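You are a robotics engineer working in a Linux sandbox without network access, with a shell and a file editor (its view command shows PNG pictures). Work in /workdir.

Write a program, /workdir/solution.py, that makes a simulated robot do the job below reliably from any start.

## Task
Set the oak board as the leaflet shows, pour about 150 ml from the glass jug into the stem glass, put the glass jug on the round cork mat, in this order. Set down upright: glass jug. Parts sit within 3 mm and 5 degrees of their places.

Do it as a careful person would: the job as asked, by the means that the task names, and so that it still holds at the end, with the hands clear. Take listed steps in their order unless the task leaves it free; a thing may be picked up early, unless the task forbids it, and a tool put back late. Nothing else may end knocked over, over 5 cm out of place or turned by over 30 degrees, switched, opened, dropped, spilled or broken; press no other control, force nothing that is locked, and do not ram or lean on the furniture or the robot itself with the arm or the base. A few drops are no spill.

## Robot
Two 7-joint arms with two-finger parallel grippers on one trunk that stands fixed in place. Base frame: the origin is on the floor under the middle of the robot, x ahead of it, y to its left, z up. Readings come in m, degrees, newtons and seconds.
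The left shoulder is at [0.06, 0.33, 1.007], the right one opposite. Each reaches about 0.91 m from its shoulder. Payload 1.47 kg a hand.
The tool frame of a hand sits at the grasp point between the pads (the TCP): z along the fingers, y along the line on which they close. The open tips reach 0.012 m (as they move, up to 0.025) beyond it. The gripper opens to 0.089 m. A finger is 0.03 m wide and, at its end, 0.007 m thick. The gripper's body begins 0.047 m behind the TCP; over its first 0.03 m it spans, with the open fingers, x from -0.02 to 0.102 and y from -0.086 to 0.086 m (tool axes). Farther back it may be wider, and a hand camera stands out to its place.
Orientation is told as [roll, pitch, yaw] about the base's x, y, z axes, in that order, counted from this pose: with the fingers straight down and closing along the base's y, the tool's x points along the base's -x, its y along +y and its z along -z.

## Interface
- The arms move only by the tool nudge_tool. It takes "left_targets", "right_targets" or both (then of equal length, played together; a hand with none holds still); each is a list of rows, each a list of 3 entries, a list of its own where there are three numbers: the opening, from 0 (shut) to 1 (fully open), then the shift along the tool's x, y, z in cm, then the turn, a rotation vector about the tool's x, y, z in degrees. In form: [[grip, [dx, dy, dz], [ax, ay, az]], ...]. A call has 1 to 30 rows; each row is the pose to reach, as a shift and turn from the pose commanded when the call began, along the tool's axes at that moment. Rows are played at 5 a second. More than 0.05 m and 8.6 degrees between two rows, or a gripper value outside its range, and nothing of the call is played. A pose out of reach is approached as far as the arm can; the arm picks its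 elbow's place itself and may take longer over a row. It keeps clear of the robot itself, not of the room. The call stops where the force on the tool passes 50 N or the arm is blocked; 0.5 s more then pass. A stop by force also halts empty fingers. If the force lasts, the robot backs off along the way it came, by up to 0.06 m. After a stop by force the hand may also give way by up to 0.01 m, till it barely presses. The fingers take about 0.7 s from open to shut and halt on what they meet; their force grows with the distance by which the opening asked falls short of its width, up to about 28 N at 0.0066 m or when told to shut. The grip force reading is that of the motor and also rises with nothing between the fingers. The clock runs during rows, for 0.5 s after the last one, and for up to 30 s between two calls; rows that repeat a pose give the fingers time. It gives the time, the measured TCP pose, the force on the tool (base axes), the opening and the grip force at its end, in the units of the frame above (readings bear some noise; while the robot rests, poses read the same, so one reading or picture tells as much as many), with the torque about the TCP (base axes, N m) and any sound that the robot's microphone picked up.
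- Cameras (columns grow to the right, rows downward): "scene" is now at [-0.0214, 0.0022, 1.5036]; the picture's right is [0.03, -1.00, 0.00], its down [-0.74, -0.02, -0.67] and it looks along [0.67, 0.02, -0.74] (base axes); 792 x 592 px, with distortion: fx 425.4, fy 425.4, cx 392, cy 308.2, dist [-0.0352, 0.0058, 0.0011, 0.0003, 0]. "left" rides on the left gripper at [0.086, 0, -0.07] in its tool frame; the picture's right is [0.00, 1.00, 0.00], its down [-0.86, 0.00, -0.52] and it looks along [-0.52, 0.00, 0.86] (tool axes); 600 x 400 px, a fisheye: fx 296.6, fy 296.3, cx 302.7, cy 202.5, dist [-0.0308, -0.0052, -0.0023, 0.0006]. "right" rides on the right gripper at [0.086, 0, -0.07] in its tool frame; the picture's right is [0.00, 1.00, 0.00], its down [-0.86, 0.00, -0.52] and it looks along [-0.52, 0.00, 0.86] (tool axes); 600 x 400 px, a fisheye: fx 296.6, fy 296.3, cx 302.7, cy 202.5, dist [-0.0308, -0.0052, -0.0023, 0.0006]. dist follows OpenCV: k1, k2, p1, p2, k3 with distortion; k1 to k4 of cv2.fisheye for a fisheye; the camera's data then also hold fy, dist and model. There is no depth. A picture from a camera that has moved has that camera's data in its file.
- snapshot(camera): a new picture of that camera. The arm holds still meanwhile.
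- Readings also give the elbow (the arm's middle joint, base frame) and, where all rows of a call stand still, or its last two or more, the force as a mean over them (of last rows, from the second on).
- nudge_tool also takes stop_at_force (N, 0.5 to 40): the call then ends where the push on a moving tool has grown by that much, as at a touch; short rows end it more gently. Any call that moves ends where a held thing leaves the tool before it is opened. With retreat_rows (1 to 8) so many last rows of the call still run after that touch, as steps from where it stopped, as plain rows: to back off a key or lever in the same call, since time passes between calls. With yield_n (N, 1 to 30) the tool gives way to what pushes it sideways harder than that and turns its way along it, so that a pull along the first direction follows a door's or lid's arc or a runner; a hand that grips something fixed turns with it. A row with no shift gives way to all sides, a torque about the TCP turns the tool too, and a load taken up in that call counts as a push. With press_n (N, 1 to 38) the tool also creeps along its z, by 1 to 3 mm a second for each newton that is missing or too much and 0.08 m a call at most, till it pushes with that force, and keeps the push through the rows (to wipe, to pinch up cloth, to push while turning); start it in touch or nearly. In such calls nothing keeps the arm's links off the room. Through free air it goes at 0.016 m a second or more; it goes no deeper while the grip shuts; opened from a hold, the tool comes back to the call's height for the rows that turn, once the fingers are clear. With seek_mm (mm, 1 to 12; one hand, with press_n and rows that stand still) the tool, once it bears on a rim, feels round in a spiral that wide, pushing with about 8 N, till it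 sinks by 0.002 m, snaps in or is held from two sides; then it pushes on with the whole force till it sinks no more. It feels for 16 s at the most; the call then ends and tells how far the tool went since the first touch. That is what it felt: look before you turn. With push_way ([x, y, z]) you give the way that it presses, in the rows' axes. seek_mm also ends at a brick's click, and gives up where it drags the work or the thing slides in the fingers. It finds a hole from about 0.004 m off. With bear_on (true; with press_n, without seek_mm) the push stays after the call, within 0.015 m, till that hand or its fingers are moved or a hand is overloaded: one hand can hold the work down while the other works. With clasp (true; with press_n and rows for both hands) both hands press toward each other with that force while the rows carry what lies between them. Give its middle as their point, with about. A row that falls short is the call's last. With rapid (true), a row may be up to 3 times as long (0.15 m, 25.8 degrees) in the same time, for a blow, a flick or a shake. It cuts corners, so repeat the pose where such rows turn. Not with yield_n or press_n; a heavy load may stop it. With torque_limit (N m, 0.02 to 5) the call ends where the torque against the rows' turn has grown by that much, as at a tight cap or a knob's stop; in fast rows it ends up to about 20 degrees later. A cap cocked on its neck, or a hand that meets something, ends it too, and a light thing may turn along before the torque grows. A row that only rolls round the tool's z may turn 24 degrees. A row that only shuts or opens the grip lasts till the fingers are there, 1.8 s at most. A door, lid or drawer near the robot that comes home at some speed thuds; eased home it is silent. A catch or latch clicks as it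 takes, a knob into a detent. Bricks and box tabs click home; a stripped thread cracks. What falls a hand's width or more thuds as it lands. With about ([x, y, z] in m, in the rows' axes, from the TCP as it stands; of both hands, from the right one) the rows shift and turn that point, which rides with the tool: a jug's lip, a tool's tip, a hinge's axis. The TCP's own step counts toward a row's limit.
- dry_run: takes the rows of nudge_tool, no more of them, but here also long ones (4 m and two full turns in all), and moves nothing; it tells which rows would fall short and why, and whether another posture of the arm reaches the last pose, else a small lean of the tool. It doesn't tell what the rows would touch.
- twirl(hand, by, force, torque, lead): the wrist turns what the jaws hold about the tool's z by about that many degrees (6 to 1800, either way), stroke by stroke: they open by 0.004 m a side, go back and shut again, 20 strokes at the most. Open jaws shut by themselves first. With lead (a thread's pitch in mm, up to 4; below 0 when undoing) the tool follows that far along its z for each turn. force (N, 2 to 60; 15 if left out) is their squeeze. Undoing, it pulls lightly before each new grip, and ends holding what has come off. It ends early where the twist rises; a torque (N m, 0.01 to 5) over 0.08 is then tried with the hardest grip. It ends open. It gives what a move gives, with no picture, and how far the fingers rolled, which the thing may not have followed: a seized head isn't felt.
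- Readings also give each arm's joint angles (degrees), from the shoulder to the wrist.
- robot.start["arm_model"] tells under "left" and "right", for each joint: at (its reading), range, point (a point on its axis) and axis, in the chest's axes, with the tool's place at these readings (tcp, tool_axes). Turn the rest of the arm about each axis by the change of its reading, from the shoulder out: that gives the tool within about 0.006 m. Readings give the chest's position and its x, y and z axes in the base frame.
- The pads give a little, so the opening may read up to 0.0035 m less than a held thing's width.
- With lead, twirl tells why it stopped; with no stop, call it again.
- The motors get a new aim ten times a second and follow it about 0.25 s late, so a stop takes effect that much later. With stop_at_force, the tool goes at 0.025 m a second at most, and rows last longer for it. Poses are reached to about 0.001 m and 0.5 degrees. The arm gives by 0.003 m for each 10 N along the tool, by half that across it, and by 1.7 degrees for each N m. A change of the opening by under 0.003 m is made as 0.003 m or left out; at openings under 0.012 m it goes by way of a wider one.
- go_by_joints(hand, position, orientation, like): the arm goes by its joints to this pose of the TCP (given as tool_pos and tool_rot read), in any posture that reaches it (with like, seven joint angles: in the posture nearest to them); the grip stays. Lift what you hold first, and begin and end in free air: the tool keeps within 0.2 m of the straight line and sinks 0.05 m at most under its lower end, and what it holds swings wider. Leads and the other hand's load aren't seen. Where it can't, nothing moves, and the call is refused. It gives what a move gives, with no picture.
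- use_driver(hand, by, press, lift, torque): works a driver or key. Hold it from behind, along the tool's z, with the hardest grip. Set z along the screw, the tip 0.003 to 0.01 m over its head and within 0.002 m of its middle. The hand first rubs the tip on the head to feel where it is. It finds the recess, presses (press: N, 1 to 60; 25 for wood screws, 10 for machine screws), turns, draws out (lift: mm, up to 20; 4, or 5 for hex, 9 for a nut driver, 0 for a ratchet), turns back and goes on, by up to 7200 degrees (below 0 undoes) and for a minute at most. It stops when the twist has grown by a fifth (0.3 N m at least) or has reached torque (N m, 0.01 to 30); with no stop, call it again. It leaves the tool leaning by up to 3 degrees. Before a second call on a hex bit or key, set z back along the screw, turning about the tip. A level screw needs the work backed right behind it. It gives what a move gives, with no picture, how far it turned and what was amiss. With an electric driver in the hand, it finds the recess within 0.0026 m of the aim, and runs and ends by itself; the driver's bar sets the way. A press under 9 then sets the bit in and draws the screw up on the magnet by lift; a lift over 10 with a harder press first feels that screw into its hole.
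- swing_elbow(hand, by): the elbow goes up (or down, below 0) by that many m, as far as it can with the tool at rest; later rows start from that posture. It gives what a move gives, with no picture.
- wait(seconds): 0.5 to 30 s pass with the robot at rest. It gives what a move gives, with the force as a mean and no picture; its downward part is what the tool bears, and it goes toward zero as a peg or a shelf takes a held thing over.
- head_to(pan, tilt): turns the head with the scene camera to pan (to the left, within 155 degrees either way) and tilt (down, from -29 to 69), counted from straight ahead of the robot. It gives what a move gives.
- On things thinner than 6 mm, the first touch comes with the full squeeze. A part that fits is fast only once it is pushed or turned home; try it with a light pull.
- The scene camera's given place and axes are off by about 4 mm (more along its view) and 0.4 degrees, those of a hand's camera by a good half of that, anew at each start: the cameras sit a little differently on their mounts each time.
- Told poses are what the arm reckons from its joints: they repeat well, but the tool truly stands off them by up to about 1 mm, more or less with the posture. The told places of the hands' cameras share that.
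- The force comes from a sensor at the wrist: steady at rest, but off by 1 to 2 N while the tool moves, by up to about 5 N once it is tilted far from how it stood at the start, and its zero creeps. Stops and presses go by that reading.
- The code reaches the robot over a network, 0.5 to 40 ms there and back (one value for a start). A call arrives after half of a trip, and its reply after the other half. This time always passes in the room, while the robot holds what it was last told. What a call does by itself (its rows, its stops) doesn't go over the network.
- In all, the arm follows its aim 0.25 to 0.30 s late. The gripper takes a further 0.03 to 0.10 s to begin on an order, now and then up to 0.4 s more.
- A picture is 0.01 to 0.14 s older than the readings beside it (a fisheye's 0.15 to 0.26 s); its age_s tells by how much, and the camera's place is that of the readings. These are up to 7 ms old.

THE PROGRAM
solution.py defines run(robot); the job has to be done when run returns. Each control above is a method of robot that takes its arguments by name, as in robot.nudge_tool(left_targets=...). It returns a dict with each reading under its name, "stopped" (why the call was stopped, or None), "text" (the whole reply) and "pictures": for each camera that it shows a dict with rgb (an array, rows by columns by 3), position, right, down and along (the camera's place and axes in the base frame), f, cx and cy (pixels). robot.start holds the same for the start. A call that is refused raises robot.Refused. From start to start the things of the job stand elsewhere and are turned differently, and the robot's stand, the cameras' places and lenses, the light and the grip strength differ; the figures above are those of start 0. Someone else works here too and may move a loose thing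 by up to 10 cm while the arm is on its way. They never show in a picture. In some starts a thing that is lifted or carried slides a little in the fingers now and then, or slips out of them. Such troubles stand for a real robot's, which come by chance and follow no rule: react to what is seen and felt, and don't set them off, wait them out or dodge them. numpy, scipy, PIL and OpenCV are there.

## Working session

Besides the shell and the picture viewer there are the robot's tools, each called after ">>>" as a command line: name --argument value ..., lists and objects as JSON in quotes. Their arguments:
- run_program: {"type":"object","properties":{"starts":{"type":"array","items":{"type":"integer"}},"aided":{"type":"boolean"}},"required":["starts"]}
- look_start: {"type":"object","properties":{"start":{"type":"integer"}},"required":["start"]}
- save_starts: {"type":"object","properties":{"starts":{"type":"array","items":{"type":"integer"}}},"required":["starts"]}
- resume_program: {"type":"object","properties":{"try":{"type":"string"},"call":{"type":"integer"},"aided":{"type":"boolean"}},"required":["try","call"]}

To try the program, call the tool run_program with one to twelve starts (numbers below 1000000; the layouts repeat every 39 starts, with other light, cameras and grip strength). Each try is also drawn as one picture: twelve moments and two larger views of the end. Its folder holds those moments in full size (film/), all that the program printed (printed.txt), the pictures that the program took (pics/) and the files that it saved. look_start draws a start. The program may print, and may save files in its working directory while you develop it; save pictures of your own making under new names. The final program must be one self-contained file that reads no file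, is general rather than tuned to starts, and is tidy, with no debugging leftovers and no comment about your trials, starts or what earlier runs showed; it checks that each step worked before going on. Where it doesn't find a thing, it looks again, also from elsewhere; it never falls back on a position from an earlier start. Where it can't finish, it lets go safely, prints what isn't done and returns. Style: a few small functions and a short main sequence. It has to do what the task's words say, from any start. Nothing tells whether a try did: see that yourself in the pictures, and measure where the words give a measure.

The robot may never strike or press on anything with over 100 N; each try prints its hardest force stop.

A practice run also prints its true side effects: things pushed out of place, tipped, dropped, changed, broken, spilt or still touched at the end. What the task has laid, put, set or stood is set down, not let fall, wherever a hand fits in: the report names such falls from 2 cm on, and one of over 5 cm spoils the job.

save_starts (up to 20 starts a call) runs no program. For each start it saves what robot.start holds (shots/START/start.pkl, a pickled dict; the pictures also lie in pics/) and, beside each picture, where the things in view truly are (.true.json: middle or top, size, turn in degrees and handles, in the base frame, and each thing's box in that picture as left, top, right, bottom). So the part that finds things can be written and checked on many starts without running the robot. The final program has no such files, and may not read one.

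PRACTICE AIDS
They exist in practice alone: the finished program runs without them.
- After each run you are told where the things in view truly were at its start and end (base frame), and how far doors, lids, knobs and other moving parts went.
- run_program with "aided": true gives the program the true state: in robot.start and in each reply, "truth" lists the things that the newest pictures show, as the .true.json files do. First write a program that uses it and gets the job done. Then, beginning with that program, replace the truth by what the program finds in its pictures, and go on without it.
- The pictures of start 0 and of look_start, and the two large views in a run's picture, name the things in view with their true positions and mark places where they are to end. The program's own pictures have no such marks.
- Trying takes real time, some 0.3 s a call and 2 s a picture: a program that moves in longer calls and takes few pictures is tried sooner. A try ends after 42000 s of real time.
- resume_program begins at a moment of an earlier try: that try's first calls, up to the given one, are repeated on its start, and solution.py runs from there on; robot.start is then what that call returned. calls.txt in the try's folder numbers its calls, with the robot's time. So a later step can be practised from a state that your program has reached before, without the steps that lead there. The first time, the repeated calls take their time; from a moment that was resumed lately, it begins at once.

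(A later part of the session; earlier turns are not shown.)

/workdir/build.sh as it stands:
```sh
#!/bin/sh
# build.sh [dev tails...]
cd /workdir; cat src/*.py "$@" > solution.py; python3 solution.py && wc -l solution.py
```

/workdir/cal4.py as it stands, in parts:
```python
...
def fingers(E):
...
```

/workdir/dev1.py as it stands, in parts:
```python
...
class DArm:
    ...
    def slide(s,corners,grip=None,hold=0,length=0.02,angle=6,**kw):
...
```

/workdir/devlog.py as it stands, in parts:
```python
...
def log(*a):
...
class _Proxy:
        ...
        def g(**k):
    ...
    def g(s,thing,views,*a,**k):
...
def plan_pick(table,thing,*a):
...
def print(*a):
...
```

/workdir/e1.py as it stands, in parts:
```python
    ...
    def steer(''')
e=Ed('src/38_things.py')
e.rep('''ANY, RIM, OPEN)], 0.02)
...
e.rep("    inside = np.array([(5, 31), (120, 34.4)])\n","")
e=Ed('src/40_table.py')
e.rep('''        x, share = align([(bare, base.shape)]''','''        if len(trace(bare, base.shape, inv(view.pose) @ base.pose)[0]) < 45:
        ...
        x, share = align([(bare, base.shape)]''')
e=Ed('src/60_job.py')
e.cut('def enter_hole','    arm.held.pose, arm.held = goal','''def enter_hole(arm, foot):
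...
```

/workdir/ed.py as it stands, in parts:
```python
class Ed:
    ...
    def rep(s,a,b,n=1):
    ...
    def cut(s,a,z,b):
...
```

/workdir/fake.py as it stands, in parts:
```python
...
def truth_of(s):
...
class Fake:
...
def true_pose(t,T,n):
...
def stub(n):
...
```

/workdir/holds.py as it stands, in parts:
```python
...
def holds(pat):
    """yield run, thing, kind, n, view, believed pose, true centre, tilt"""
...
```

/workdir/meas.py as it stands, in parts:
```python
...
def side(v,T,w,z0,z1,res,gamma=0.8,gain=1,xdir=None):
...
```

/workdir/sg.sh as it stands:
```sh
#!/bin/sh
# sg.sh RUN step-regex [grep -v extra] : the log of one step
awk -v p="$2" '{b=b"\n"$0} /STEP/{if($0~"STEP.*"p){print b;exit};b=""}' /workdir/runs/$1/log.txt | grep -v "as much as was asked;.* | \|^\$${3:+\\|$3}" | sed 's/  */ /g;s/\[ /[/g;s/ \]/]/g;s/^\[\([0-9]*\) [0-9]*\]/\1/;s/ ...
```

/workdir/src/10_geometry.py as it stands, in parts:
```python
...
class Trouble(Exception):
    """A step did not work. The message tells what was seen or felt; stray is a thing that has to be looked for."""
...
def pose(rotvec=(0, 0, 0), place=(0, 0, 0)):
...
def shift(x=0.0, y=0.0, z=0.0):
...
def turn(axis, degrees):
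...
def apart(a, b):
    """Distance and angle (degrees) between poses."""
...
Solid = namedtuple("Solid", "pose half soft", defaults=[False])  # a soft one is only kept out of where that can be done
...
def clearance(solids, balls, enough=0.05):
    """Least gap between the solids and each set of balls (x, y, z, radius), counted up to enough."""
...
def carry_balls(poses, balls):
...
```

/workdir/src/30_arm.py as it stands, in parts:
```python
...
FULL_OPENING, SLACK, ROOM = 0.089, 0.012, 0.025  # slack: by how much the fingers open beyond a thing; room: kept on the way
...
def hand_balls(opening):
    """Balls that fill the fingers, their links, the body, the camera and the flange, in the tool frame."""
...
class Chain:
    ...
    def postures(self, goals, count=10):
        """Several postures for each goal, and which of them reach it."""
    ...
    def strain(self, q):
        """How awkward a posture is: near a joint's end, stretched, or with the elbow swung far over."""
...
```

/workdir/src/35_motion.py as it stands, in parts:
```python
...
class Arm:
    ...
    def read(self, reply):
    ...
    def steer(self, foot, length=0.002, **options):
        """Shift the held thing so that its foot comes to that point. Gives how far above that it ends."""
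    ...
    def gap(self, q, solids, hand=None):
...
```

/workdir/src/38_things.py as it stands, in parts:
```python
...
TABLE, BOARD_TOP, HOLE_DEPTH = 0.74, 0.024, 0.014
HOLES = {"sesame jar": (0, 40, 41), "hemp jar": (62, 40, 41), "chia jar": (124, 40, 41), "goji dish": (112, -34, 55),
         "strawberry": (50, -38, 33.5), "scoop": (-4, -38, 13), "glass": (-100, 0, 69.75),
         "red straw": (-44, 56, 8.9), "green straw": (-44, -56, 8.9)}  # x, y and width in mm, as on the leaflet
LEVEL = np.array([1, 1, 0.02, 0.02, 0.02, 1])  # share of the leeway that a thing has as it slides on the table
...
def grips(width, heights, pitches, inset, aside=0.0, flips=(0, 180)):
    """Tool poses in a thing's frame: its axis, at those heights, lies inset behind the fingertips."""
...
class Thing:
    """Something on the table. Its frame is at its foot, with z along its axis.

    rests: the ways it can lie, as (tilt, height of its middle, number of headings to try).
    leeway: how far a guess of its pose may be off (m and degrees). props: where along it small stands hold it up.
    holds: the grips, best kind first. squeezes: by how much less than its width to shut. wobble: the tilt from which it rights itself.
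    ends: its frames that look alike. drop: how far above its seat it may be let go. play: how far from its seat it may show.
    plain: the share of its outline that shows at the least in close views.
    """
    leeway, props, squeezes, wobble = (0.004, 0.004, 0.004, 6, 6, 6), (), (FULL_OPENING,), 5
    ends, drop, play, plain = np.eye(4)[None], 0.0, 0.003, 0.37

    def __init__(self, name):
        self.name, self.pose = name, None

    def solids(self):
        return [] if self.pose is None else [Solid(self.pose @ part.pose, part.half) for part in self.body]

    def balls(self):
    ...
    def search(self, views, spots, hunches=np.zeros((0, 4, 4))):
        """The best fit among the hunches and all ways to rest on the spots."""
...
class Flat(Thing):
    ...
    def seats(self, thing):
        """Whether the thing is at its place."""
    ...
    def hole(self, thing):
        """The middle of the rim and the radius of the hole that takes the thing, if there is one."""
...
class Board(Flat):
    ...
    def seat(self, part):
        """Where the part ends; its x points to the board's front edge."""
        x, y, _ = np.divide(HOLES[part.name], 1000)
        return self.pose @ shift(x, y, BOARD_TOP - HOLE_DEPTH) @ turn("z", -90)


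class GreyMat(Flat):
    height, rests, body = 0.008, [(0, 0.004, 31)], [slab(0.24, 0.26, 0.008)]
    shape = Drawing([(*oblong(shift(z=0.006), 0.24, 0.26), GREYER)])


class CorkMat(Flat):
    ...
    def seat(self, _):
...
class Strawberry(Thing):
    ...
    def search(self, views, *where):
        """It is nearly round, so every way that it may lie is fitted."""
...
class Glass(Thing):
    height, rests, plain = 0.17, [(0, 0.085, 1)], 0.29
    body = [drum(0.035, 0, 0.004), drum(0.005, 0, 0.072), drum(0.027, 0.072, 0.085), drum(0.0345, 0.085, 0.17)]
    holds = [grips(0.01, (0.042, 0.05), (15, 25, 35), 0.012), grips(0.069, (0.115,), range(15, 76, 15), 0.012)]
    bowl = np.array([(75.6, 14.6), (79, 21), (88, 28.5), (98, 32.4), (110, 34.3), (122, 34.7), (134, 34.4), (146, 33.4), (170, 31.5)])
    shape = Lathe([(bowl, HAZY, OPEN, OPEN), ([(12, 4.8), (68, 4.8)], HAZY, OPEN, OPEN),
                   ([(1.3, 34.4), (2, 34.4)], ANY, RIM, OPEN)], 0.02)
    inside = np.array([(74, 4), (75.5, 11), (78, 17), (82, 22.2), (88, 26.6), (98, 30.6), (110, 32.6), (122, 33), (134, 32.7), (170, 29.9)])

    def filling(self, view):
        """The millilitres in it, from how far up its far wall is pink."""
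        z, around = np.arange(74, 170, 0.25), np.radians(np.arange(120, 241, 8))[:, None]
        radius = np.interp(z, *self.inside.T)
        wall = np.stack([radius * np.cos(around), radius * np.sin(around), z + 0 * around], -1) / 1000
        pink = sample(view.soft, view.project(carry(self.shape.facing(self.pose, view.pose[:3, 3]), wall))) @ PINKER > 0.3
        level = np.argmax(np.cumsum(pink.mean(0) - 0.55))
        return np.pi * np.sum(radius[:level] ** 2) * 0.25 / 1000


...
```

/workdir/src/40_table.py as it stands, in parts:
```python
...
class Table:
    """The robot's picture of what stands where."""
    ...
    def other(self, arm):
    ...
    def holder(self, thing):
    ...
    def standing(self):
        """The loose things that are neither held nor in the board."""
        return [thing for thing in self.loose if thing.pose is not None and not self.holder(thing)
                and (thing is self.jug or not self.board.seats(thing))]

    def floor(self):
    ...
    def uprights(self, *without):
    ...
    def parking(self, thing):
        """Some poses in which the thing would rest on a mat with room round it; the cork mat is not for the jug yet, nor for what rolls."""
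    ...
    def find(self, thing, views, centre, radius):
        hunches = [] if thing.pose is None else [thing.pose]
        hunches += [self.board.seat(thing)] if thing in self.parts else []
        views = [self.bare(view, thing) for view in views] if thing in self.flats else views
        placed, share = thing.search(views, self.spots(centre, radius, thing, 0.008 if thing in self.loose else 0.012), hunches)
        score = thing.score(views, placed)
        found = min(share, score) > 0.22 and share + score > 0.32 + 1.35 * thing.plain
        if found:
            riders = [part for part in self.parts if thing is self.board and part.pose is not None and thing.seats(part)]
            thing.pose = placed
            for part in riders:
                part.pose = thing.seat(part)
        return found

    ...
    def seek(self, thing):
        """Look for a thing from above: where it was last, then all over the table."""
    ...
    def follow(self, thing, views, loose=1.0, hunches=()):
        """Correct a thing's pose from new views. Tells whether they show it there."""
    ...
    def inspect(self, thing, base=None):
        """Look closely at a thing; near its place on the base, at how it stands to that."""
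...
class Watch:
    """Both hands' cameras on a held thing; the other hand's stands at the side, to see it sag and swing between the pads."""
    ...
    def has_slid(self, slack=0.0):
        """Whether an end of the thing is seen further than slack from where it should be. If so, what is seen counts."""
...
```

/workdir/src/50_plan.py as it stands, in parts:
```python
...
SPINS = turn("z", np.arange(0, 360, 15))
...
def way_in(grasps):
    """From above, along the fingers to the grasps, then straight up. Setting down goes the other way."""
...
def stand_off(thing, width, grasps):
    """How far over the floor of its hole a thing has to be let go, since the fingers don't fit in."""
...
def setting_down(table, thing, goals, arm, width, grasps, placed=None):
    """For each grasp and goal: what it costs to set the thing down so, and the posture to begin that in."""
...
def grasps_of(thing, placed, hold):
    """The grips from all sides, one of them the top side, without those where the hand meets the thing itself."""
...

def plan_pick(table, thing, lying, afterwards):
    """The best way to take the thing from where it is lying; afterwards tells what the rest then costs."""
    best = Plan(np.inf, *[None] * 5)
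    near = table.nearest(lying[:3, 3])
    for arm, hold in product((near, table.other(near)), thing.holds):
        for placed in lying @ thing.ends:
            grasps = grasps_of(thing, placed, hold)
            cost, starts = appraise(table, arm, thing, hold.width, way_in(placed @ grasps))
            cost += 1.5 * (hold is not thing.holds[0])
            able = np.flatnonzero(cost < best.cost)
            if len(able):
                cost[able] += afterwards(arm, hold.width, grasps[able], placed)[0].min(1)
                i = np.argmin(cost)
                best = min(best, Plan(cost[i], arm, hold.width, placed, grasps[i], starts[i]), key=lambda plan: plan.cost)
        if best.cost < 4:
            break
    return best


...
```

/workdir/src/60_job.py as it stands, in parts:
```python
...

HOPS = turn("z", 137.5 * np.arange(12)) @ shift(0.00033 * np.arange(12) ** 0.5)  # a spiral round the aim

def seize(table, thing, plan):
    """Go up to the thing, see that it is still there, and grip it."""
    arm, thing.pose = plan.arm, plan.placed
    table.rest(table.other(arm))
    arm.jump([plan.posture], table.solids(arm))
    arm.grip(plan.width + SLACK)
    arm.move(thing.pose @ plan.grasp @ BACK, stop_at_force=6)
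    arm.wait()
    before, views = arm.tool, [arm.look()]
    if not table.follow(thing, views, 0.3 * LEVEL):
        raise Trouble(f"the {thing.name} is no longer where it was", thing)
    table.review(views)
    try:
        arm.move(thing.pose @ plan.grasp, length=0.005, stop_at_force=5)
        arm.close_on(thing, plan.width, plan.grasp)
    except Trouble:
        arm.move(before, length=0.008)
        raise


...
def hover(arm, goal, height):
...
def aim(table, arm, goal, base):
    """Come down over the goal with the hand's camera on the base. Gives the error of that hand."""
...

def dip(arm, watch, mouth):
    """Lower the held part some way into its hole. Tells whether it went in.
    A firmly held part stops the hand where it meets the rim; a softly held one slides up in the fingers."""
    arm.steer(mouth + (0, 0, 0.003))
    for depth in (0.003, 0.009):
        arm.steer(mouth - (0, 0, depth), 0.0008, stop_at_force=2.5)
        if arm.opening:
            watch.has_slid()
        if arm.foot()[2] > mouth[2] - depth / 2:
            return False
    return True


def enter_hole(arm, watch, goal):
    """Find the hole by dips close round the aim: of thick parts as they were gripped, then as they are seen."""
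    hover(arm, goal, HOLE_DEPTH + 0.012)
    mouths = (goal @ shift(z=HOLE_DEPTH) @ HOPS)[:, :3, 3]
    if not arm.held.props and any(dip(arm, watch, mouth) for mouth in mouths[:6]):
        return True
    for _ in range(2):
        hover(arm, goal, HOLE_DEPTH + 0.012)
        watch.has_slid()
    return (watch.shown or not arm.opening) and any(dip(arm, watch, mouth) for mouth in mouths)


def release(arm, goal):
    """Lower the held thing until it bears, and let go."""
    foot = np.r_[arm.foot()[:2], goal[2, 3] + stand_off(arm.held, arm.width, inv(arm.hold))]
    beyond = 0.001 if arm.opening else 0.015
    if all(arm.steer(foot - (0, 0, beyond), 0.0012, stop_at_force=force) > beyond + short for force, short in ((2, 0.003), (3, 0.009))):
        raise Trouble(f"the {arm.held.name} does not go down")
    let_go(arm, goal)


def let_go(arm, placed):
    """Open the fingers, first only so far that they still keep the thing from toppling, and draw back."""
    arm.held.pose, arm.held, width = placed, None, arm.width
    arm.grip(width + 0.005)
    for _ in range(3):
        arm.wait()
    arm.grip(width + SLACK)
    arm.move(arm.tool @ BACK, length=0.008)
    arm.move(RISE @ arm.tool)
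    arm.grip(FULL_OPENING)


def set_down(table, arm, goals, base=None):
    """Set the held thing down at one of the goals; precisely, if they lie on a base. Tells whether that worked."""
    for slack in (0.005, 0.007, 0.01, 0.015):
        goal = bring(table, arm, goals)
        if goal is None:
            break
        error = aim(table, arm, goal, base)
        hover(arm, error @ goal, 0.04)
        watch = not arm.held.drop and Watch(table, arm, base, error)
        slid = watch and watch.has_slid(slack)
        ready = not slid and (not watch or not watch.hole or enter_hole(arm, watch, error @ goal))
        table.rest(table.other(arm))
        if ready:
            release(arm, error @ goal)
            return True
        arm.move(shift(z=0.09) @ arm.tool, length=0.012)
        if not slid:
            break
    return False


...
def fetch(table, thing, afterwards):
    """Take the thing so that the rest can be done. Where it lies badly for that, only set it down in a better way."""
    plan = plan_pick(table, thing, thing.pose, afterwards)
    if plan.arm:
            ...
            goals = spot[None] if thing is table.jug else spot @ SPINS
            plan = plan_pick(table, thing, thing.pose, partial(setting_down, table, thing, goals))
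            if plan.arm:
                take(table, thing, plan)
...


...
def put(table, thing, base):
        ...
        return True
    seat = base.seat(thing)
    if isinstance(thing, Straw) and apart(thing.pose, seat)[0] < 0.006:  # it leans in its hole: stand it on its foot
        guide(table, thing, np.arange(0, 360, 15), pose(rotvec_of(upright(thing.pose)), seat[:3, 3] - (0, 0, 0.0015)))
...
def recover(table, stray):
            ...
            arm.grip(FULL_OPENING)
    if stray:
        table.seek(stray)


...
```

View /workdir/v/a.png

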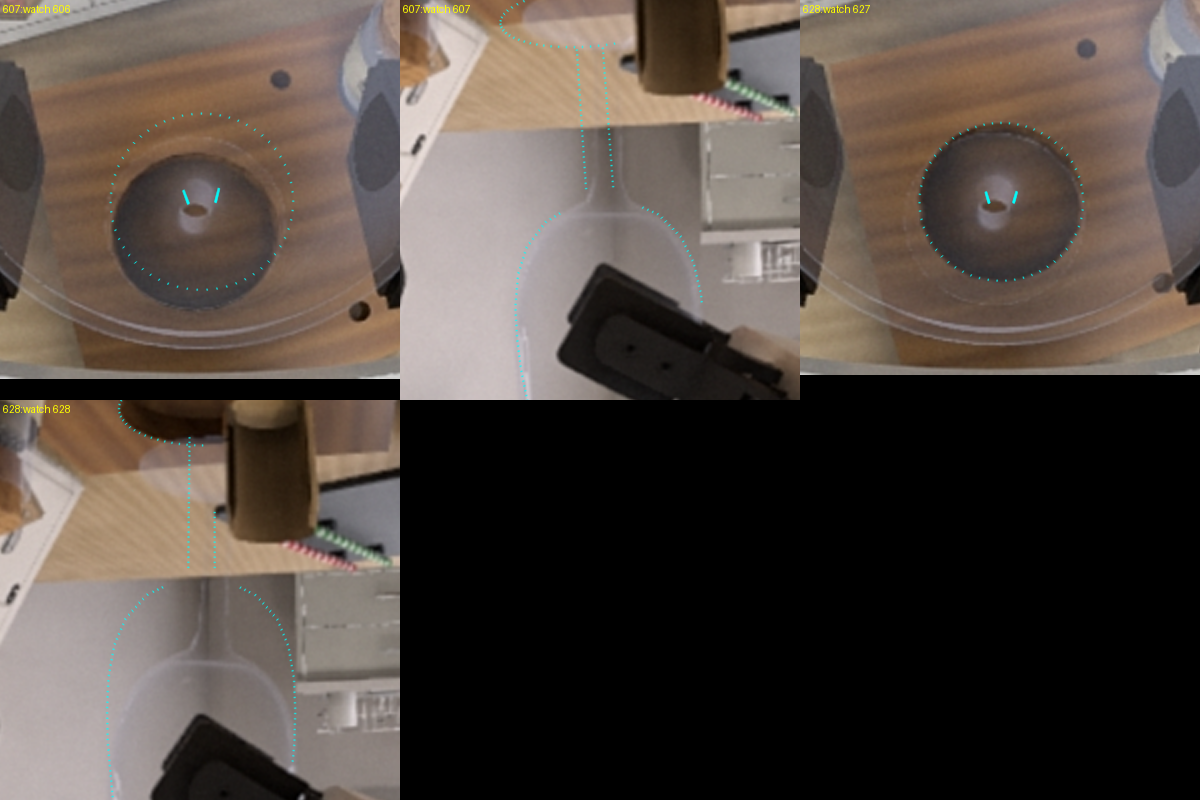

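```bash
cd /workdir; cat > g1.py <<'E'
import os;os.environ['OMP_NUM_THREADS']='1';os.environ['OPENBLAS_NUM_THREADS']='1'
import glob,sys
for _f in sorted(glob.glob('/workdir/src/*.py')): exec(compile(open(_f).read(),_f,'exec'))
exec(open('fake.py').read())
def mk(n,upto):
    stub(n);r=Fake(n);t=Table(r);T=truth_of(n)
    for th in t.flats+t.loose+[t.leaflet]:
        th.pose=true_pose(th,T,n);heading = np.degrees(np.arctan2(th.pose[1, 2], th.pose[0, 2]))
        t.props += [Solid(shift(*(th.pose @ shift(z=z))[:2, 3], TABLE + 0.01) @ turn("z", heading), (0.005, 0.011, 0.01)) for z in th.props]
    for p in t.parts[:upto]: p.pose=t.board.seat(p)
    return t
def one(n):
    t=mk(n,6);g=t.glass;out=[]
    for H in ([Glass.holds[0]],[grips(0.01,(0.04,0.047,0.054),(8,15,22,29),0.012)]):
        g.holds=H;p=plan_pick(t,g,g.pose,partial(setting_down,t,g,t.board.seat(g)@SPINS));out.append('%.1f%s'%(p.cost,p.arm.side[0] if p.arm else ''))
    return '%d:%s'%(n,'/'.join(out))
if __name__=='__main__':
    from multiprocessing import Pool
    print(*Pool(2,maxtasksperchild=1).imap(one,range(39)))
E
time python3 g1.py
```

```text
0:inf/inf 1:inf/inf 2:1.6l/1.6l 3:3.3l/3.3l 4:3.0l/3.0l 5:2.3l/2.3l 6:3.0l/3.0l 7:2.3r/2.3r 8:1.5l/3.0l 9:1.5l/1.5l 10:inf/3.2l 11:inf/3.2l 12:inf/inf 13:inf/inf 14:1.5l/1.5l 15:1.3l/1.3l 16:3.1l/2.9l 17:1.5l/1.5l 18:inf/inf 19:2.9l/2.8l 20:inf/inf 21:inf/inf 22:inf/inf 23:3.1l/3.1l 24:1.4l/1.4l 25:inf/inf 26:inf/inf 27:3.3l/3.3l 28:inf/inf 29:3.0l/3.0l 30:1.5l/1.5l 31:inf/inf 32:1.9l/1.9l 33:inf/3.1l 34:3.1l/3.1l 35:2.5l/2.4l 36:inf/inf 37:inf/inf 38:inf/3.6l
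real	0m14.333s
user	0m24.958s
sys	0m1.791s
```

```bash
cd /workdir && W=125 ./sg.sh 043_start161 "sesame" "squeeze\|anchor" | head -40; grep -n "" runs/043_start158/log.txt | awk -F'[][ ]' '$2>=780 && $2<=860' | grep -v "anchor\|squeeze" | cut -d: -f2- | sed 's/  */ /g' | cut -c1-125 | head -24
```

```text
38 follow sesame jar + 0.56 0.38 err [1.2 -0.3 1.1] tilt 0.8/0
38 find sesame jar + 0.56 0.39 err [1.2 -0.2 1.1] tilt 0.8/0
38 plan sesame jar cost 1.22 right 0.04 pitch 60 camup 0.5 z 0.077 [-11. 39. 6. 65. -21. 101. 145.]
44 follow sesame jar + 0.04 0.71 err [1.3 0.3 1.3] tilt 0.0/0
50 closed 39.4 F 28.0
71 watch ADOPT [0.8 1.1 -15.1] 2.5deg sh 0.35 err [0.3 0.2 -14.] tilt 2.4/1 side 1.0 0.25
92 watch ADOPT [1.4 -1.4 -13.1] 1.8deg sh 0.34 err [0.9 -1.6 -27.1] tilt 1.7/3 SLID [-2. -1. -1.] side 1.0 0.25
113 watch [-1.4 1.2 -3.2] 1.3deg sh 0.27 err [-2.4 -1.1 -29.8] tilt 1.3/4 side 0.9 0.19
121 DIP + [0.2 0.4 -8.3] slide 0.0
121 ENTER +
125 steer off [0.2 -0.9 -0.1] [0.98, -0.13, -1.13]
142 follow sesame jar False -0.00 0.10 err [-75.2 2.7 33.5] tilt 0.0/90
142 find sesame jar False -0.00 0.10 err [-75.2 2.7 33.5] tilt 0.0/90
154 find sesame jar + 0.74 0.36 err [1.1 0.9 2.3] tilt 95.4/90
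163 follow sesame jar + 0.64 0.39 err [1. -0.3 1.7] tilt 91.7/90
163 find sesame jar + 0.64 0.39 err [1. -0.3 1.7] tilt 91.7/90
163 T: no way to take the sesame jar
173 follow sesame jar + 0.64 0.32 err [0.9 0.7 1.2] tilt 89.9/90
173 find sesame jar + 0.64 0.33 err [0.7 0.7 1.3] tilt 90.1/90
173 T: no way to take the sesame jar
173 STEP put sesame jar False
[788 1110] letgo tilts [0, 3, 8, 8, 8, 8]
[798 1123] follow red straw True score 0.46 share 0.40 err [-0.2 0.1 1.5] tilt 7.2/8 0.6s
[798 1123] not seated red straw [1. 0.5 1.7] [ -8.3 2.5 119.6] err [-7.5 9. 0.6] tilt 0.1/8
[798 1123] GUIDE 7.2 cost 0.7 left
[804 1134] follow red straw False score 0.39 share 0.27 err [-0.2 0.1 1.5] tilt 7.2/8 0.0s
[804 1134] PRINT Trouble: the red straw is no longer where it was
[817 1150] find red straw True score 0.39 share 0.40 err [-0.3 -0.3 -0.1] tilt 7.6/8 2.5s
[827 1166] follow red straw True score 0.50 share 0.40 err [-0.4 0.3 1.6] tilt 7.3/8 0.6s
[827 1166] not seated red straw [ 1. -0.3 1.8] [ -8.3 2.9 119.6] err [-7.5 9. 0.6] tilt 0.1/8
[827 1166] GUIDE 7.3 cost 0.8 left
[833 1178] follow red straw False score 0.41 share 0.21 err [-0.4 0.3 1.6] tilt 7.3/8 0.0s
[833 1178] PRINT Trouble: the red straw is no longer where it was
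[846 1195] find red straw True score 0.38 share 0.39 err [-0.4 -0.4 0.5] tilt 7.5/8 2.5s
[855 1211] follow red straw True score 0.52 share 0.42 err [-0.2 0.2 1.4] tilt 7.3/8 0.6s
[855 1211] not seated red straw [1. 0. 1.6] [ -8.4 2.7 119.6] err [-7.5 9. 0.6] tilt 0.1/8
[855 1211] GUIDE 7.3 cost 1.1 left
```

```bash
cd /workdir; for d in runs/043*; do echo "== ${d##*start}: $(awk '/plan /{n=$4} /DIP/{d++} /ENTER/{printf("%s:%d%s ",n,d,($4=="True"?"":"F"));d=0} /ADOPT/{printf("A ")} /SLID/{if(!s[n]++)printf("SLID ")} /GUIDE/{printf("g")} /letgo/{x=$NF;gsub(/\]/,"",x);if(x>90)x=180-x;printf("(%s) ",x)} /filling/{f=$4} /STEP pour/{printf("pour %s ",f)}' $d/log.txt | cut -c1-420)"; done
cat >> g1.py <<'E'
E
cat > g2.py <<'E'
from g1 import *
def two(n):
    t=mk(n,6);g=t.glass;g.holds=[grips(0.01,(0.042,0.048,0.054),(8,15,22,29),0.012)]
    c=[plan_pick(t,g,s,partial(setting_down,t,g,t.board.seat(g)@SPINS)).cost for s in t.parking(g)[:20]]
    return '%d:%d(%.1f)'%(n,np.isfinite(c).sum(),min(c))
if __name__=='__main__':
    from multiprocessing import Pool
    print(*Pool(2,maxtasksperchild=1).imap(two,[0,1,12,13,18,20,21,22,25,26,28,31,36,37]))
E
time python3 g2.py
```

```text
== 158: A sesame:1 sesame:1 hemp:1 chia:1 goji:1 scoop:1 gglass:1 SLID red:2 (8) ggg(10) gggreen:1 (0) pour 142 gggggg
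== 161: A A SLID sesame:1 hemp:1 chia:1 goji:1 scoop:1 gglass:1 red:1 (180) SLID green:2 (173) g(173) g(180) pour 143 
== 163: sesame:1 hemp:1 chia:7 goji:1 scoop:7 gglass:18F glass:1 SLID red:1 (9) g(1) gg(1) g(1) green:1 (10) g(1) A pour 147 
== 168: sesame:1 hemp:1 chia:1 goji:1 scoop:2 ggA glass:18F A A glass:18F A A A A glass:1 red:1 (10) g(10) g(2) g(2) g(8) g(0) SLID green:2 (8) g(8) g(0) A A A A A A A 
== 172: sesame:1 hemp:1 chia:7 goji:1 scoop:1 gglass:1 SLID pour 146 
== 177: sesame:1 hemp:1 chia:1 goji:1 scoop:1 ggA A A glass:1 A SLID A red:1 (107) green:1 (10) g(0) pour  (90) A A A A A A red:8 (53) 
== 187: SLID sesame:1 hemp:1 chia:1 goji:1 SLID scoop:1 gggA SLID glass:18F A A A glass:1 red:1 (10) g(9) g(8) g(0) green:1 (8) g(0) A SLID A A A A A A pour  A 
== 188: sesame:1 hemp:1 SLID chia:4 SLID goji:2 scoop:1 gglass:1 red:1 (8) g(8) g(2) g(1) green:1 (1) pour 141 
0:0(inf) 1:12(2.1) 12:12(1.9) 13:12(1.7) 18:12(2.2) 20:13(1.9) 21:11(2.2) 22:13(1.8) 25:12(1.8) 26:11(1.4) 28:2(3.7) 31:12(1.6) 36:11(2.3) 37:11(2.2)
real	0m22.553s
user	0m43.274s
sys	0m0.584s
```

```bash
cd /workdir && for s in 163 172 188; do echo "== $s"; W=125 ./sg.sh 043_start$s "chia" "squeeze\|find\|closed\|ENTER\|STEP\|anchor 1" | head -17; done; grep -h "SLID" runs/043_start18[78]/log.txt | head -3 | cut -c1-140
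```

```text
== 163
183 follow chia jar + 0.67 0.52 err [0.2 0.1 0.3] tilt 0.1/0
183 plan chia jar cost 1.31 right 0.04 pitch 45 camup -0.7 z 0.074 [13. 40. -8. 75. -41. 76. -70.]
189 follow chia jar + 0.58 0.63 err [-0. -2.2 0.2] tilt 0.0/0
197 REFUSED go_by_joints it found no way there; nothing moved
210 anchor 3 [0.9 -0.8 -0.3] [0. -0.1 0.] 0.77
217 watch [-1.4 -2.7 0.6] 1.5deg sh 0.46 err [0.7 -1. 1.] tilt 1.4/0 side 1.0 0.26
223 DIP False [0. 0.3 -0.1] slide 0.0
227 DIP False [-0.2 -0.1 -0.2] slide 0.0
231 DIP False [0. 0.1 -0.1] slide 0.0
235 DIP False [0.6 0. -0.2] slide 0.0
239 DIP False [-0.2 0.6 -0.4] slide 0.0
243 DIP False [0.3 -0. -0.1] slide 0.0
247 watch [-1.4 -2.7 1.1] 1.5deg sh 0.48 err [-0.1 -0.1 0.6] tilt 1.8/1 
251 watch [0. 0.5 0.3] 0.8deg sh 0.49 err [0.5 -0.8 -0.1] tilt 0.9/1 
257 DIP + [0.3 -0.4 -8.8] slide 0.0
261 steer off [-0.8 0.4 16.4] [0.49, 1.02, 0.76]
278 follow chia jar + 0.67 0.56 err [0.7 0.1 1.3] tilt 0.5/0
== 172
184 follow chia jar + 0.67 0.54 err [-0. -0.8 0.3] tilt 0.3/0
184 plan chia jar cost 1.22 right 0.04 pitch 60 camup -0.5 z 0.065 [8. 50. -5. 49. -12. 107. -33.]
190 follow chia jar + 0.50 0.51 err [-1.3 -1.5 0.3] tilt 0.0/0
209 anchor 3 [0.8 -0.2 -0.3] [0. -0.1 -0.2] 0.76
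216 watch [0.2 0.1 0.8] 1.9deg sh 0.47 err [-0.6 0.6 0.9] tilt 1.8/0 side 0.9 0.25
222 DIP False [-0.1 0. 0.2] slide -0.0
226 DIP False [-0.1 -0.3 0.3] slide -0.0
230 DIP False [0.4 -0.3 -0.] slide -0.0
234 DIP False [-0.3 -0.2 0.2] slide -0.0
238 DIP False [0.2 0.3 -0.] slide -0.0
242 DIP False [0.1 -0.1 0.2] slide -0.0
246 watch [-0. -1.6 1.9] 0.3deg sh 0.63 err [-0.6 -1. 1.4] tilt 0.3/0 
250 watch [-0. -0.3 -0.4] 0.4deg sh 0.58 err [-0.6 -1.2 0.9] tilt 1.1/1 
256 DIP + [-0.2 0.5 -9.1] slide 0.0
260 steer off [0.5 -1. 17.] [-0.51, 0.14, -0.15]
277 follow chia jar + 0.61 0.54 err [0.4 -0.1 1.1] tilt 0.5/0
277 SEATS chia jar [0.5 0.1 1.3] [-0.1 0. 44.8] err [0.7 0. -0.1] tilt 0.1/0
== 188
181 follow chia jar + 0.75 0.58 err [-0.5 0.4 1.4] tilt 0.2/0
181 plan chia jar cost 1.21 right 0.04 pitch 75 camup -0.3 z 0.078 [-27. -2. 4. 120. -2. 78. -6.]
187 follow chia jar + 0.66 0.65 err [-0.9 0.7 1.4] tilt 0.0/0
206 anchor 3 [1. 0.3 -0.2] [-0. -0. 0.2] 0.76
213 watch [0.2 1. -3.5] 1.0deg sh 0.54 err [-0.3 0. 1.4] tilt 1.1/1 SLID [-0. -0. 4.] side 0.8 0.23
219 DIP False [0.6 0.3 5.1] slide 0.0
223 DIP False [0.3 0.2 5.] slide 0.0
227 DIP False [0.1 -0.3 3.9] slide 0.0
233 DIP + [-0. 0. -8.8] slide 0.0
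237 steer off [0.1 0.1 20.2] [-0.16, 0.51, 0.57]
239 steer off [0. 0.1 20.2] [-0.05, 0.43, 0.61]
260 follow chia jar + 0.57 0.50 err [0.1 0. 1.1] tilt 0.3/0
260 SEATS chia jar [0.2 1. 0.8] [0.1 0.1 -74.7] err [-0.1 -0.8 0.3] tilt 0.1/0
[71 130] watch  [ 2.2 -1.7 -4.1] 1.5deg sh 0.35 err [1.3 0.1 1.5] tilt 1.3/0 SLID [ 3. -0.  4.] side 1.0 0.25
[492 748] watch  [-0.8 -0.9 -1.9] 0.9deg sh 0.70 err [-0.1  0.5  2.1] tilt 0.7/0 SLID [ 3. -0.  2.] side 0.7 0.20
[498 754] watch  [ 0.2 -0.3 -2.5] 0.1deg sh 0.65 err [-0.2 -0.2  1.2] tilt 0.4/0 SLID [2. 0. 3.] 
```

```bash
cd /workdir && cat > g3.py <<'E'
from g1 import *
for n in (0,28):
    t=mk(n,6);g=t.glass;print(n,'board',t.board.pose[:2,3].round(2),'jug',t.jug.pose[:2,3].round(2),'glass',g.pose[:2,3].round(2))
    h=grips(0.01,(0.042,0.048,0.054),(8,15,22,29),0.012);G=grasps_of(g,g.pose,h);print(len(G),sorted({(round(x[2,3],3),round(np.degrees(np.arcsin(-x[2,2])))) for x in G}))
    for wo in (None,t.jug,t.leaflet):
        if wo: P=wo.pose;wo.pose=None
        print(wo and wo.name,[round(setting_down(t,g,t.board.seat(g)@SPINS,a,.01,G[:len(G)//24])[0].min(),1) for a in t.arms])
        if wo: wo.pose=P
E
python3 g3.py
```

```text
0 board [0.73 0.12] jug [0.79 0.38] glass [0.67 0.39]
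168 [(np.float64(0.044), 8), (np.float64(0.045), 15), (np.float64(0.047), 22), (np.float64(0.05), 8)]
None [np.float64(inf), np.float64(inf)]
jug [np.float64(0.7), np.float64(inf)]
leaflet [np.float64(inf), np.float64(inf)]
28 board [0.56 0.01] jug [0.57 0.37] glass [0.58 0.26]
168 [(np.float64(0.044), 8), (np.float64(0.045), 15), (np.float64(0.047), 22), (np.float64(0.05), 8)]
None [np.float64(2.8), np.float64(inf)]
jug [np.float64(0.7), np.float64(inf)]
leaflet [np.float64(2.8), np.float64(inf)]
```

```bash
cd /workdir; cat > g3.py <<'E'
from g1 import *
t=mk(0,6);g=t.glass;S=t.board.seat(g)[:3,3];floor,up=t.floor(),t.uprights(g)
hand = np.vstack([hand_balls(.01)[np.r_[:9, 17:26]], hand_balls(.01 + SLACK)]);hand[:, 3] += 0.005 * (hand[:, 3] > 0.02)
for a in t.arms:
  for hd in range(-75,76,15):
    out=[]
    for p in (15,22):
        G=pose(place=S)@turn('z',hd)@grips(.01,(.042,),(p,),.012,0,0).tools;P=way_in(G)[::-1]
        b=carry_balls(P[:,0],hand);q,ok=a.chain.postures(P[0],12);q=q[0][ok[0]]
        s='f%.0f u%.0f'%(1000*clearance(floor,b).min(),1000*clearance(up,b).min())
        if len(q):
            tr,good=a.chain.follow(q,P[:,[0]*len(q)]);st=np.where(good,a.chain.strain(tr).max(0),99);i=np.argmin(st);s+=' good%d/%d st%.1f gap%.0f'%(good.sum(),len(q),st[i],1000*a.gap(tr[::2],floor+up,hand[-3:]).min(0)[i])
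            if p==22: s+=str(np.int32(np.degrees(tr[4,i])))
        out.append(s)
    print(a.side[0],hd,' | '.join(out))
E
python3 g3.py; cat > g4.py <<'E'
import re,glob,numpy as np
D={}
for f in glob.glob('runs/0[34][3457]_*/log.txt'):
    L=open(f).read().split('\n');E=lambda l:np.array(re.search(r'err \[(.*?)\]',l)[1].split(),float)
    for i,l in enumerate(L):
        if '] plan ' in l and 'err' in L[i-1] and 'follow' in L[i+1] and 'True' in L[i+1] and 'err' in L[i+1]: D.setdefault(l.split()[3],[]).append([np.linalg.norm(x[:2]) for x in (E(L[i-1]),E(L[i+1]),E(L[i-1])-E(L[i+1]))])
for k,v in D.items(): print(k,len(v),np.median(v,0).round(1),np.percentile(v,85,0).round(1))
E
python3 g4.py
```

```text
l -75 f1 u-24 good10/10 st0.1 gap-15 | f9 u-24 good12/12 st0.1 gap-17[ -17   54   13   78   67   64 -127]
l -60 f1 u12 good6/12 st0.1 gap23 | f9 u13 good9/12 st0.1 gap25[ -16   46   15   93   85   49 -134]
l -45 f-8 u42 good12/12 st0.1 gap-14 | f4 u42 good12/12 st0.1 gap25[ -8  61  -3  84 -71 -55  36]
l -30 f1 u50 good12/12 st0.0 gap-21 | f9 u50 good12/12 st0.0 gap17[ -3  52  -1 105 -42 -51  16]
l -15 f8 u36 good12/12 st0.0 gap-21 | f9 u35 good12/12 st0.0 gap16[  9  49  -4 114 -11 -52   7]
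l 0 f8 u18 good12/12 st0.0 gap-21 | f9 u17 good12/12 st0.0 gap15[ 15  50   1 112  20 -52  -7]
l 15 f0 u3 good12/12 st0.0 gap-18 | f9 u1 good12/12 st0.1 gap16[ 20  55   6 100  50 -54 -24]
l 30 f-11 u-24 good12/12 st0.1 gap-18 | f2 u-23 good12/12 st0.1 gap19[ 39  65 -12  76  91 -47 -41]
l 45 f-15 u-37 good8/8 st0.1 gap-6 | f-1 u-41 good7/7 st0.1 gap-0[ 27  47  -2  90 -86  59 133]
l 60 f-15 u-36 good10/10 st0.1 gap-15 | f-1 u-39 good10/10 st0.1 gap-8[ 32  57  -7  72 -68  71 126]
l 75 f-15 u-38 good0/12 st99.0 gap-8 | f-1 u-42 good0/12 st99.0 gap-1[ 22  80  26  33 -88 101 118]
r -75 f1 u-24 | f9 u-24
r -60 f1 u12 | f9 u13
r -45 f-8 u42 | f4 u42
r -30 f1 u50 | f9 u50
r -15 f8 u36 | f9 u35
r 0 f8 u18 good0/12 st99.0 gap35 | f9 u17 good0/12 st99.0 gap26[ 45  93   7  12 -82  45  90]
r 15 f0 u3 good3/10 st0.3 gap42 | f9 u1 good3/10 st0.4 gap43[  34   74   17   46 -113   30  108]
r 30 f-11 u-24 good0/12 st99.0 gap16 | f2 u-23 good0/12 st99.0 gap19[ 54  86 -24  35  78  -9 -46]
r 45 f-15 u-37 good1/12 st0.5 gap-6 | f-1 u-41 good2/12 st0.1 gap-0[ 25  79  30  55   0 -17 -32]
r 60 f-15 u-36 good3/9 st0.3 gap-15 | f-1 u-39 good5/9 st0.2 gap-8[ 11  87  59  54  -9  -1 -59]
r 75 f-15 u-38 good0/8 st99.0 gap-10 | f-1 u-42 good0/8 st99.0 gap-4[ 23  84  31  32  48  31 -95]
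scoop 43 [0.7 0.7 0.4] [1.4 1.6 0.7]
glass 29 [0.8 0.9 0.8] [2.3 2.2 1.4]
red 42 [1.  1.  0.8] [9.9 1.4 9.6]
green 30 [0.8 1.  0.6] [7.5 1.9 6.3]
jug 36 [19.4 19.4  0.5] [19.9 19.8  1. ]
sesame 15 [0.9 0.9 0.5] [1.5 1.2 0.9]
hemp 15 [1.3 0.9 0.5] [1.6 1.4 1. ]
chia 14 [0.7 1.  0.5] [1.2 1.4 0.8]
goji 15 [0.6 0.8 0.4] [1.2 1.3 0.6]
strawberry 19 [0.7 0.6 0.4] [1.4 1.2 0.8]
```

```bash
cd /workdir && sed -i 's/for H in (.*):$/for H in ([grips(0.01,(0.036,0.042),(15,20,25,30),0.012,0,0)],[grips(0.01,(0.036,0.042),(15,20,25,30,35),0.009,0,0)]):/' g1.py && python3 g1.py; python3 -c "
from g1 import *
t=mk(0,6);g=t.glass
for i in (.012,.009):
  G=grasps_of(g,g.pose,grips(0.01,(0.036,0.042),(15,20,25,30,35),i,0,0));print(sorted({(float(round(x[2,3],3)),round(np.degrees(np.arcsin(-x[2,2])))) for x in G}))"
```

```text
0:inf/1.6l 1:inf/inf 2:1.6l/1.5l 3:3.3l/3.2l 4:3.0l/2.8l 5:2.3l/1.3l 6:3.0l/1.5l 7:2.3r/2.2r 8:1.5l/1.5l 9:1.5l/1.5l 10:inf/2.4l 11:inf/3.1l 12:inf/inf 13:inf/1.6l 14:1.5l/1.3l 15:1.3l/1.3l 16:3.1l/2.2l 17:1.5l/1.5l 18:inf/inf 19:2.9l/2.6l 20:inf/1.3l 21:inf/inf 22:inf/inf 23:3.1l/3.1l 24:1.4l/1.3l 25:inf/1.5l 26:inf/inf 27:3.3l/4.1l 28:inf/3.6l 29:3.0l/3.0l 30:1.5l/1.4l 31:inf/2.6l 32:1.9l/1.8l 33:inf/1.4l 34:3.1l/2.4l 35:2.5l/2.0l 36:inf/inf 37:inf/inf 38:inf/2.2l
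[(0.039, 15), (0.045, 15)]
[(0.04, 15), (0.041, 20), (0.046, 15), (0.047, 20)]
```

```bash
cd /workdir && cat > q.py <<'E'
from ed import Ed
e=Ed('src/38_things.py')
e.rep('''    holds = [grips(0.01, (0.042, 0.05), (15, 25, 35), 0.012), grips(0.069, (0.115,), range(15, 76, 15), 0.012)]
''','''    holds = [grips(0.01, (0.036, 0.042), (15, 20, 23, 26), 0.008, 0, 0)]
    makeshifts = [grips(0.069, (0.115,), range(15, 76, 15), 0.012)]
''')
e.rep('''    holds: the grips, best kind first. squeezes: by how much less than its width to shut. wobble: the tilt from which it rights itself.
''','''    holds: the grips, best kind first. makeshifts: grips that only do for setting it aside.
    squeezes: by how much less than its width to shut. wobble: the tilt from which it rights itself.
''')
e.rep('''    ends, drop, play, plain = np.eye(4)[None], 0.0, 0.003, 0.37''','''    ends, makeshifts, drop, play, plain = np.eye(4)[None], [], 0.0, 0.003, 0.37''')
e=Ed('src/50_plan.py')
e.rep('def plan_pick(table, thing, lying, afterwards):','def plan_pick(table, thing, lying, afterwards, makeshifts=()):')
e.rep('table.other(near)), thing.holds):','table.other(near)), (*thing.holds, *makeshifts)):')
e=Ed('src/60_job.py')
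e.rep('''np.arange(12)) @ shift(0.00033 * np.arange(12) ** 0.5)''','''np.arange(24)) @ shift(0.00042 * np.arange(24) ** 0.5)''')
e.rep('''    if not table.follow(thing, views, 0.3 * LEVEL):
''','''    if not table.follow(thing, views, 0.3 * LEVEL) and not table.board.takes(thing):
''')
e.cut('def dip(','def let_go','''def dip(arm, watch, mouth):
    """Lower the held part some way into its hole. Tells whether it went in.
    A firmly held part stops the hand where it meets the rim; a softly held one slides up in the fingers."""
    arm.steer(np.r_[mouth[:2], max(mouth[2], arm.foot()[2]) + 0.003])
    for depth in (0.003, 0.009):
        arm.steer(mouth - (0, 0, depth), 0.0008, stop_at_force=2.5)
        if arm.opening:
            watch.has_slid()
        if arm.foot()[2] > mouth[2] - depth / 2:
            return False
    return True


def enter_hole(arm, watch, goal):
    """Find the hole by dips close round the aim. A softly held part has to be in sight for that."""
    for _ in range(2 if watch else 0):
        hover(arm, goal, HOLE_DEPTH + 0.012)
        watch.has_slid()
    mouths = (goal @ shift(z=HOLE_DEPTH) @ HOPS)[:, :3, 3]
    return (not arm.opening or watch.shown) and any(dip(arm, watch, mouth) for mouth in mouths)


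def release(arm, goal):
    """Lower the held thing until it bears, and let go. A firm grip feels that; a soft one lets it slide."""
    foot = np.r_[arm.foot()[:2], goal[2, 3] + stand_off(arm.held, arm.width, inv(arm.hold))]
    beyond = 0.001 if arm.opening else 0.03
    if all(arm.steer(foot - (0, 0, beyond), 0.0012, stop_at_force=force) > beyond + short for force, short in ((2, 0.003), (3, 0.02))):
        raise Trouble(f"the {arm.held.name} does not go down")
    let_go(arm, goal)


''')
e.rep('''        watch = not arm.held.drop and Watch(table, arm, base, error)
''','''        watch = arm.held.props and Watch(table, arm, base, error)
''')
e.rep('(not watch or not watch.hole or enter_hole','(base is not table.board or arm.held.drop or enter_hole')
e.rep('partial(setting_down, table, thing, goals))\n            if','partial(setting_down, table, thing, goals), thing.makeshifts)\n            if')
e.rep('''apart(thing.pose, seat)[0] < 0.006:''','''base.takes(thing):''')
e.rep('''    if stray:
        table.seek(stray)
''','''    if stray in table.parts and table.board.takes(stray):
        table.inspect(stray, table.board)
    elif stray:
        table.seek(stray)
''')
e=Ed('src/38_things.py')
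e.rep('''@ turn("z", -90)

''','''@ turn("z", -90)

    def takes(self, thing):
        """Whether the thing has its foot in its hole, though it may lean."""
        return thing.name in HOLES and apart(thing.pose, self.seat(thing))[0] < 0.006

''')
Ed('src/40_table.py').rep('''not self.holder(thing)
                and (thing is self.jug or not self.board.seats(thing))]''','''not self.holder(thing) and not self.board.takes(thing)]''').rep('part.pose is not None and thing.seats(part)','part.pose is not None and thing.takes(part)')
E
python3 q.py; ./build.sh && ONLY=glass timeout 560 python3 t.py 1 12 18 21 22 26 36 37 28 27 0 31| cut -c1-150
```

```text
1595 solution.py
1 [178s 24p cpu 13] gla(9):l2.7 gla:r2.1 
12 [119s 17p cpu 9] gla:r2.5 
18 [172s 24p cpu 12] gla(6):l1.5 gla:r2.1 
21 [182s 24p cpu 13] gla(8):l1.6 gla:r2.1 
22 [174s 24p cpu 11] gla(3):l2.9* gla:l1.4 
26 [173s 24p cpu 11] gla(4):l4.4* gla:l2.9 
36 [112s 17p cpu 8] gla:l3.5 
37 [110s 17p cpu 7] gla:l1.9 
28 [102s 17p cpu 7] gla:l2.6 
27 [107s 17p cpu 7] gla:l4.1 
0 [104s 17p cpu 6] gla:l1.6 
31 [176s 24p cpu 12] gla(8):l1.3 gla:r1.7 
```

```bash
cd /workdir && for s in 163 158 161 172 188; do echo "== $s"; W=125 ./sg.sh 043_start$s "pour" "squeeze\|find\|closed\|ENTER\|STEP\|anchor\|filling\|REFUSED" | head -8;  W=125 ./sg.sh 043_start$s "put jug" "squeeze\|find\|closed\|ENTER\|STEP\|anchor 1\|filling\|REFUSED\|follow" | head -8; done
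```

```text
== 163
1280 follow jug + 0.54 0.61 err [-16.1 9.7 0.] tilt 0.4/0
1280 plan jug cost 2.75 left 0.074 pitch 60 camup 0.5 z 0.105 [9. 15. -0. 108. -22. 32. 39.]
1286 follow jug + 0.37 0.70 err [-16.5 9.8 0.3] tilt 0.0/0
1313 watch ADOPT [7.1 -1.4 -0.3] 3.6deg sh 0.62 err [18.5 12.1 -0.1] tilt 3.8/0 side 1.0 0.27
1335 watch [0.7 1.5 0.5] 0.8deg sh 0.67 err [18.3 12.9 -0.] tilt 0.7/3 side 0.9 0.27
1341 steer off [0.5 -0.1 16.1] [0.81, 1.7, -3.5]
1358 follow jug + 0.63 0.48 err [15.9 11.8 -0.] tilt 0.3/0
1358 plan jug cost 4.15 left 0.072 pitch 5 camup 1.0 z 0.069 [6. 35. -37. 122. 107. 97. -148.]
1495 anchor 3 [0. -0. 0.] [-0. 0. 0.] 0.70
1502 watch [-1. 3.4 -0.4] 0.4deg sh 0.58 err [19.2 -0.8 -0.6] tilt 0.4/0 side 0.7 0.21
1507 steer off [-0. 0.2 15.5] [1.13, 2.85, -3.34]
1526 SEATS jug [1.4 0.4 1.] [0. 0. -14.] err [18.5 -3.9 -0.2] tilt 0.0/0
== 158
1078 follow jug + 0.66 0.58 err [-18. -7.1 0.7] tilt 0.3/0
1078 plan jug cost 2.81 left 0.074 pitch 75 camup 0.3 z 0.095 [-3. 37. 7. 68. -18. 68. 59.]
1084 follow jug + 0.11 0.79 err [-18.1 -7. 0.7] tilt 0.0/0
1112 watch [0.6 1.4 -0.6] 0.5deg sh 0.44 err [14.2 13. -0.] tilt 0.7/0 side 1.0 0.27
1118 steer off [-0.2 -0.7 16.1] [-0.4, 0.75, -3.02]
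1136 follow jug + 0.65 0.62 err [14.2 12.9 0.9] tilt 0.5/0
1136 plan jug cost 3.65 left 0.072 pitch 15 camup 1.0 z 0.070 [-4. 13. -14. 136. 118. 59. -150.]
1143 follow jug + 0.58 0.53 err [14.2 12.5 1.3] tilt 0.0/0
1286 anchor 3 [-0. -0. 0.] [0. 0. 0.] 0.68
1293 watch [-0.4 0.3 0.2] 0.5deg sh 0.53 err [17.3 -9.2 1.7] tilt 0.7/1 side 0.7 0.20
1298 steer off [0.6 -0.3 16.] [-0.88, 0.92, 0.95]
1317 SEATS jug [0.4 0.2 0.6] [0. -0. -30.] err [16.1 -9.4 0.5] tilt 0.0/0
== 161
1016 follow jug + 0.72 0.49 err [14. 13.8 -0.7] tilt 1.0/0
1016 plan jug cost 5.45 left 0.072 pitch 15 camup 1.0 z 0.070 [-34. 7. -1. 144. 90. 73. -150.]
1023 follow jug + 0.55 0.47 err [15.2 13.2 -1.] tilt 0.0/0
1038 watch [1.8 2. 2.4] 0.4deg sh 0.37 err [20.9 -4.1 1.5] tilt 0.3/0 side 0.5 0.21
1041 follow glass + 0.31 0.52 err [1.2 -0.8 1.2] tilt 0.0/0
1143 anchor 3 [0. 0. 0.] [0. 0. -0.] 0.52
1150 watch [-1.6 3.5 2.6] 1.8deg sh 0.59 err [18.1 -3.6 2.] tilt 1.9/0 side 0.7 0.21
1155 steer off [-0.3 0.3 14.2] [-2.43, -0.97, -3.35]
1174 SEATS jug [0.4 1.8 0.8] [-0. -0. -15.] err [19.3 -6.4 0.4] tilt 0.0/0
== 172
819 PRINT FAILED put green straw
829 follow jug + 0.65 0.58 err [18.7 -6.5 0.5] tilt 0.3/0
829 T: the scoop is no longer where it was
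862 follow jug + 0.60 0.52 err [18.4 -6.6 0.3] tilt 0.5/0
862 plan jug cost 3.44 left 0.072 pitch 15 camup 1.0 z 0.070 [-38. 48. 9. 80. 50. 105. -136.]
869 follow jug + 0.46 0.50 err [18.2 -6.7 0.5] tilt 0.0/0
884 watch [1.3 -0.9 -2.5] 1.1deg sh 0.42 err [18.6 -6.1 1.] tilt 1.3/1 SLID [-3. -1. -1.] side 1.0 0.27
887 follow glass + 0.31 0.48 err [1. -0.3 0.5] tilt 0.0/0
1005 anchor 3 [0. 0. 0.] [0. 0. -0.] 0.48
1012 watch [0.1 1.2 -2.5] 0.3deg sh 0.54 err [13.5 -12.9 1.2] tilt 0.3/1 SLID [-3. -0. -0.] side 0.8 0.28
1017 steer off [0.2 -1. 19.] [0.25, -1.06, -2.98]
1019 steer off [0.3 -0.5 19.] [0.36, -1.56, -1.22]
1038 SEATS jug [1.1 -0.4 0.2] [0. 0. -48.1] err [12.5 -14.1 -0.1] tilt 0.0/0
== 188
929 follow jug + 0.63 0.58 err [19. -1.9 0.4] tilt 0.3/0
929 plan jug cost 1.26 left 0.072 pitch 25 camup -0.9 z 0.071 [-29. 32. 0. 97. 39. 105. 33.]
936 follow jug + 0.57 0.50 err [19.2 -1.8 0.6] tilt 0.0/0
961 watch [0.6 1. 0.9] 0.4deg sh 0.48 err [19.9 0.7 1.7] tilt 0.4/0 side 0.7 0.27
966 steer off [0.4 0.4 15.9] [-0.61, -0.06, -4.96]
983 follow jug + 0.69 0.60 err [19.5 -0.3 0.5] tilt 0.1/0
983 plan jug cost 4.56 right 0.072 pitch 15 camup 1.0 z 0.070 [18. 48. 36. 89. 92. 32. -137.]
991 follow jug + 0.35 0.48 err [19.4 0.1 0.6] tilt 0.0/0
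1141 anchor 3 [0. 0. 0.] [0. -0. -0.] 0.75
1148 watch [-1.2 -3.1 -0.2] 0.5deg sh 0.54 err [16. 7.4 0.1] tilt 0.2/1 side 0.7 0.20
1153 steer off [-0.4 0.3 15.1] [0.56, -0.15, 0.28]
1171 SEATS jug [0. 0.6 0.5] [0. -0. 29.9] err [16.1 9.1 0.6] tilt 0.0/0
```

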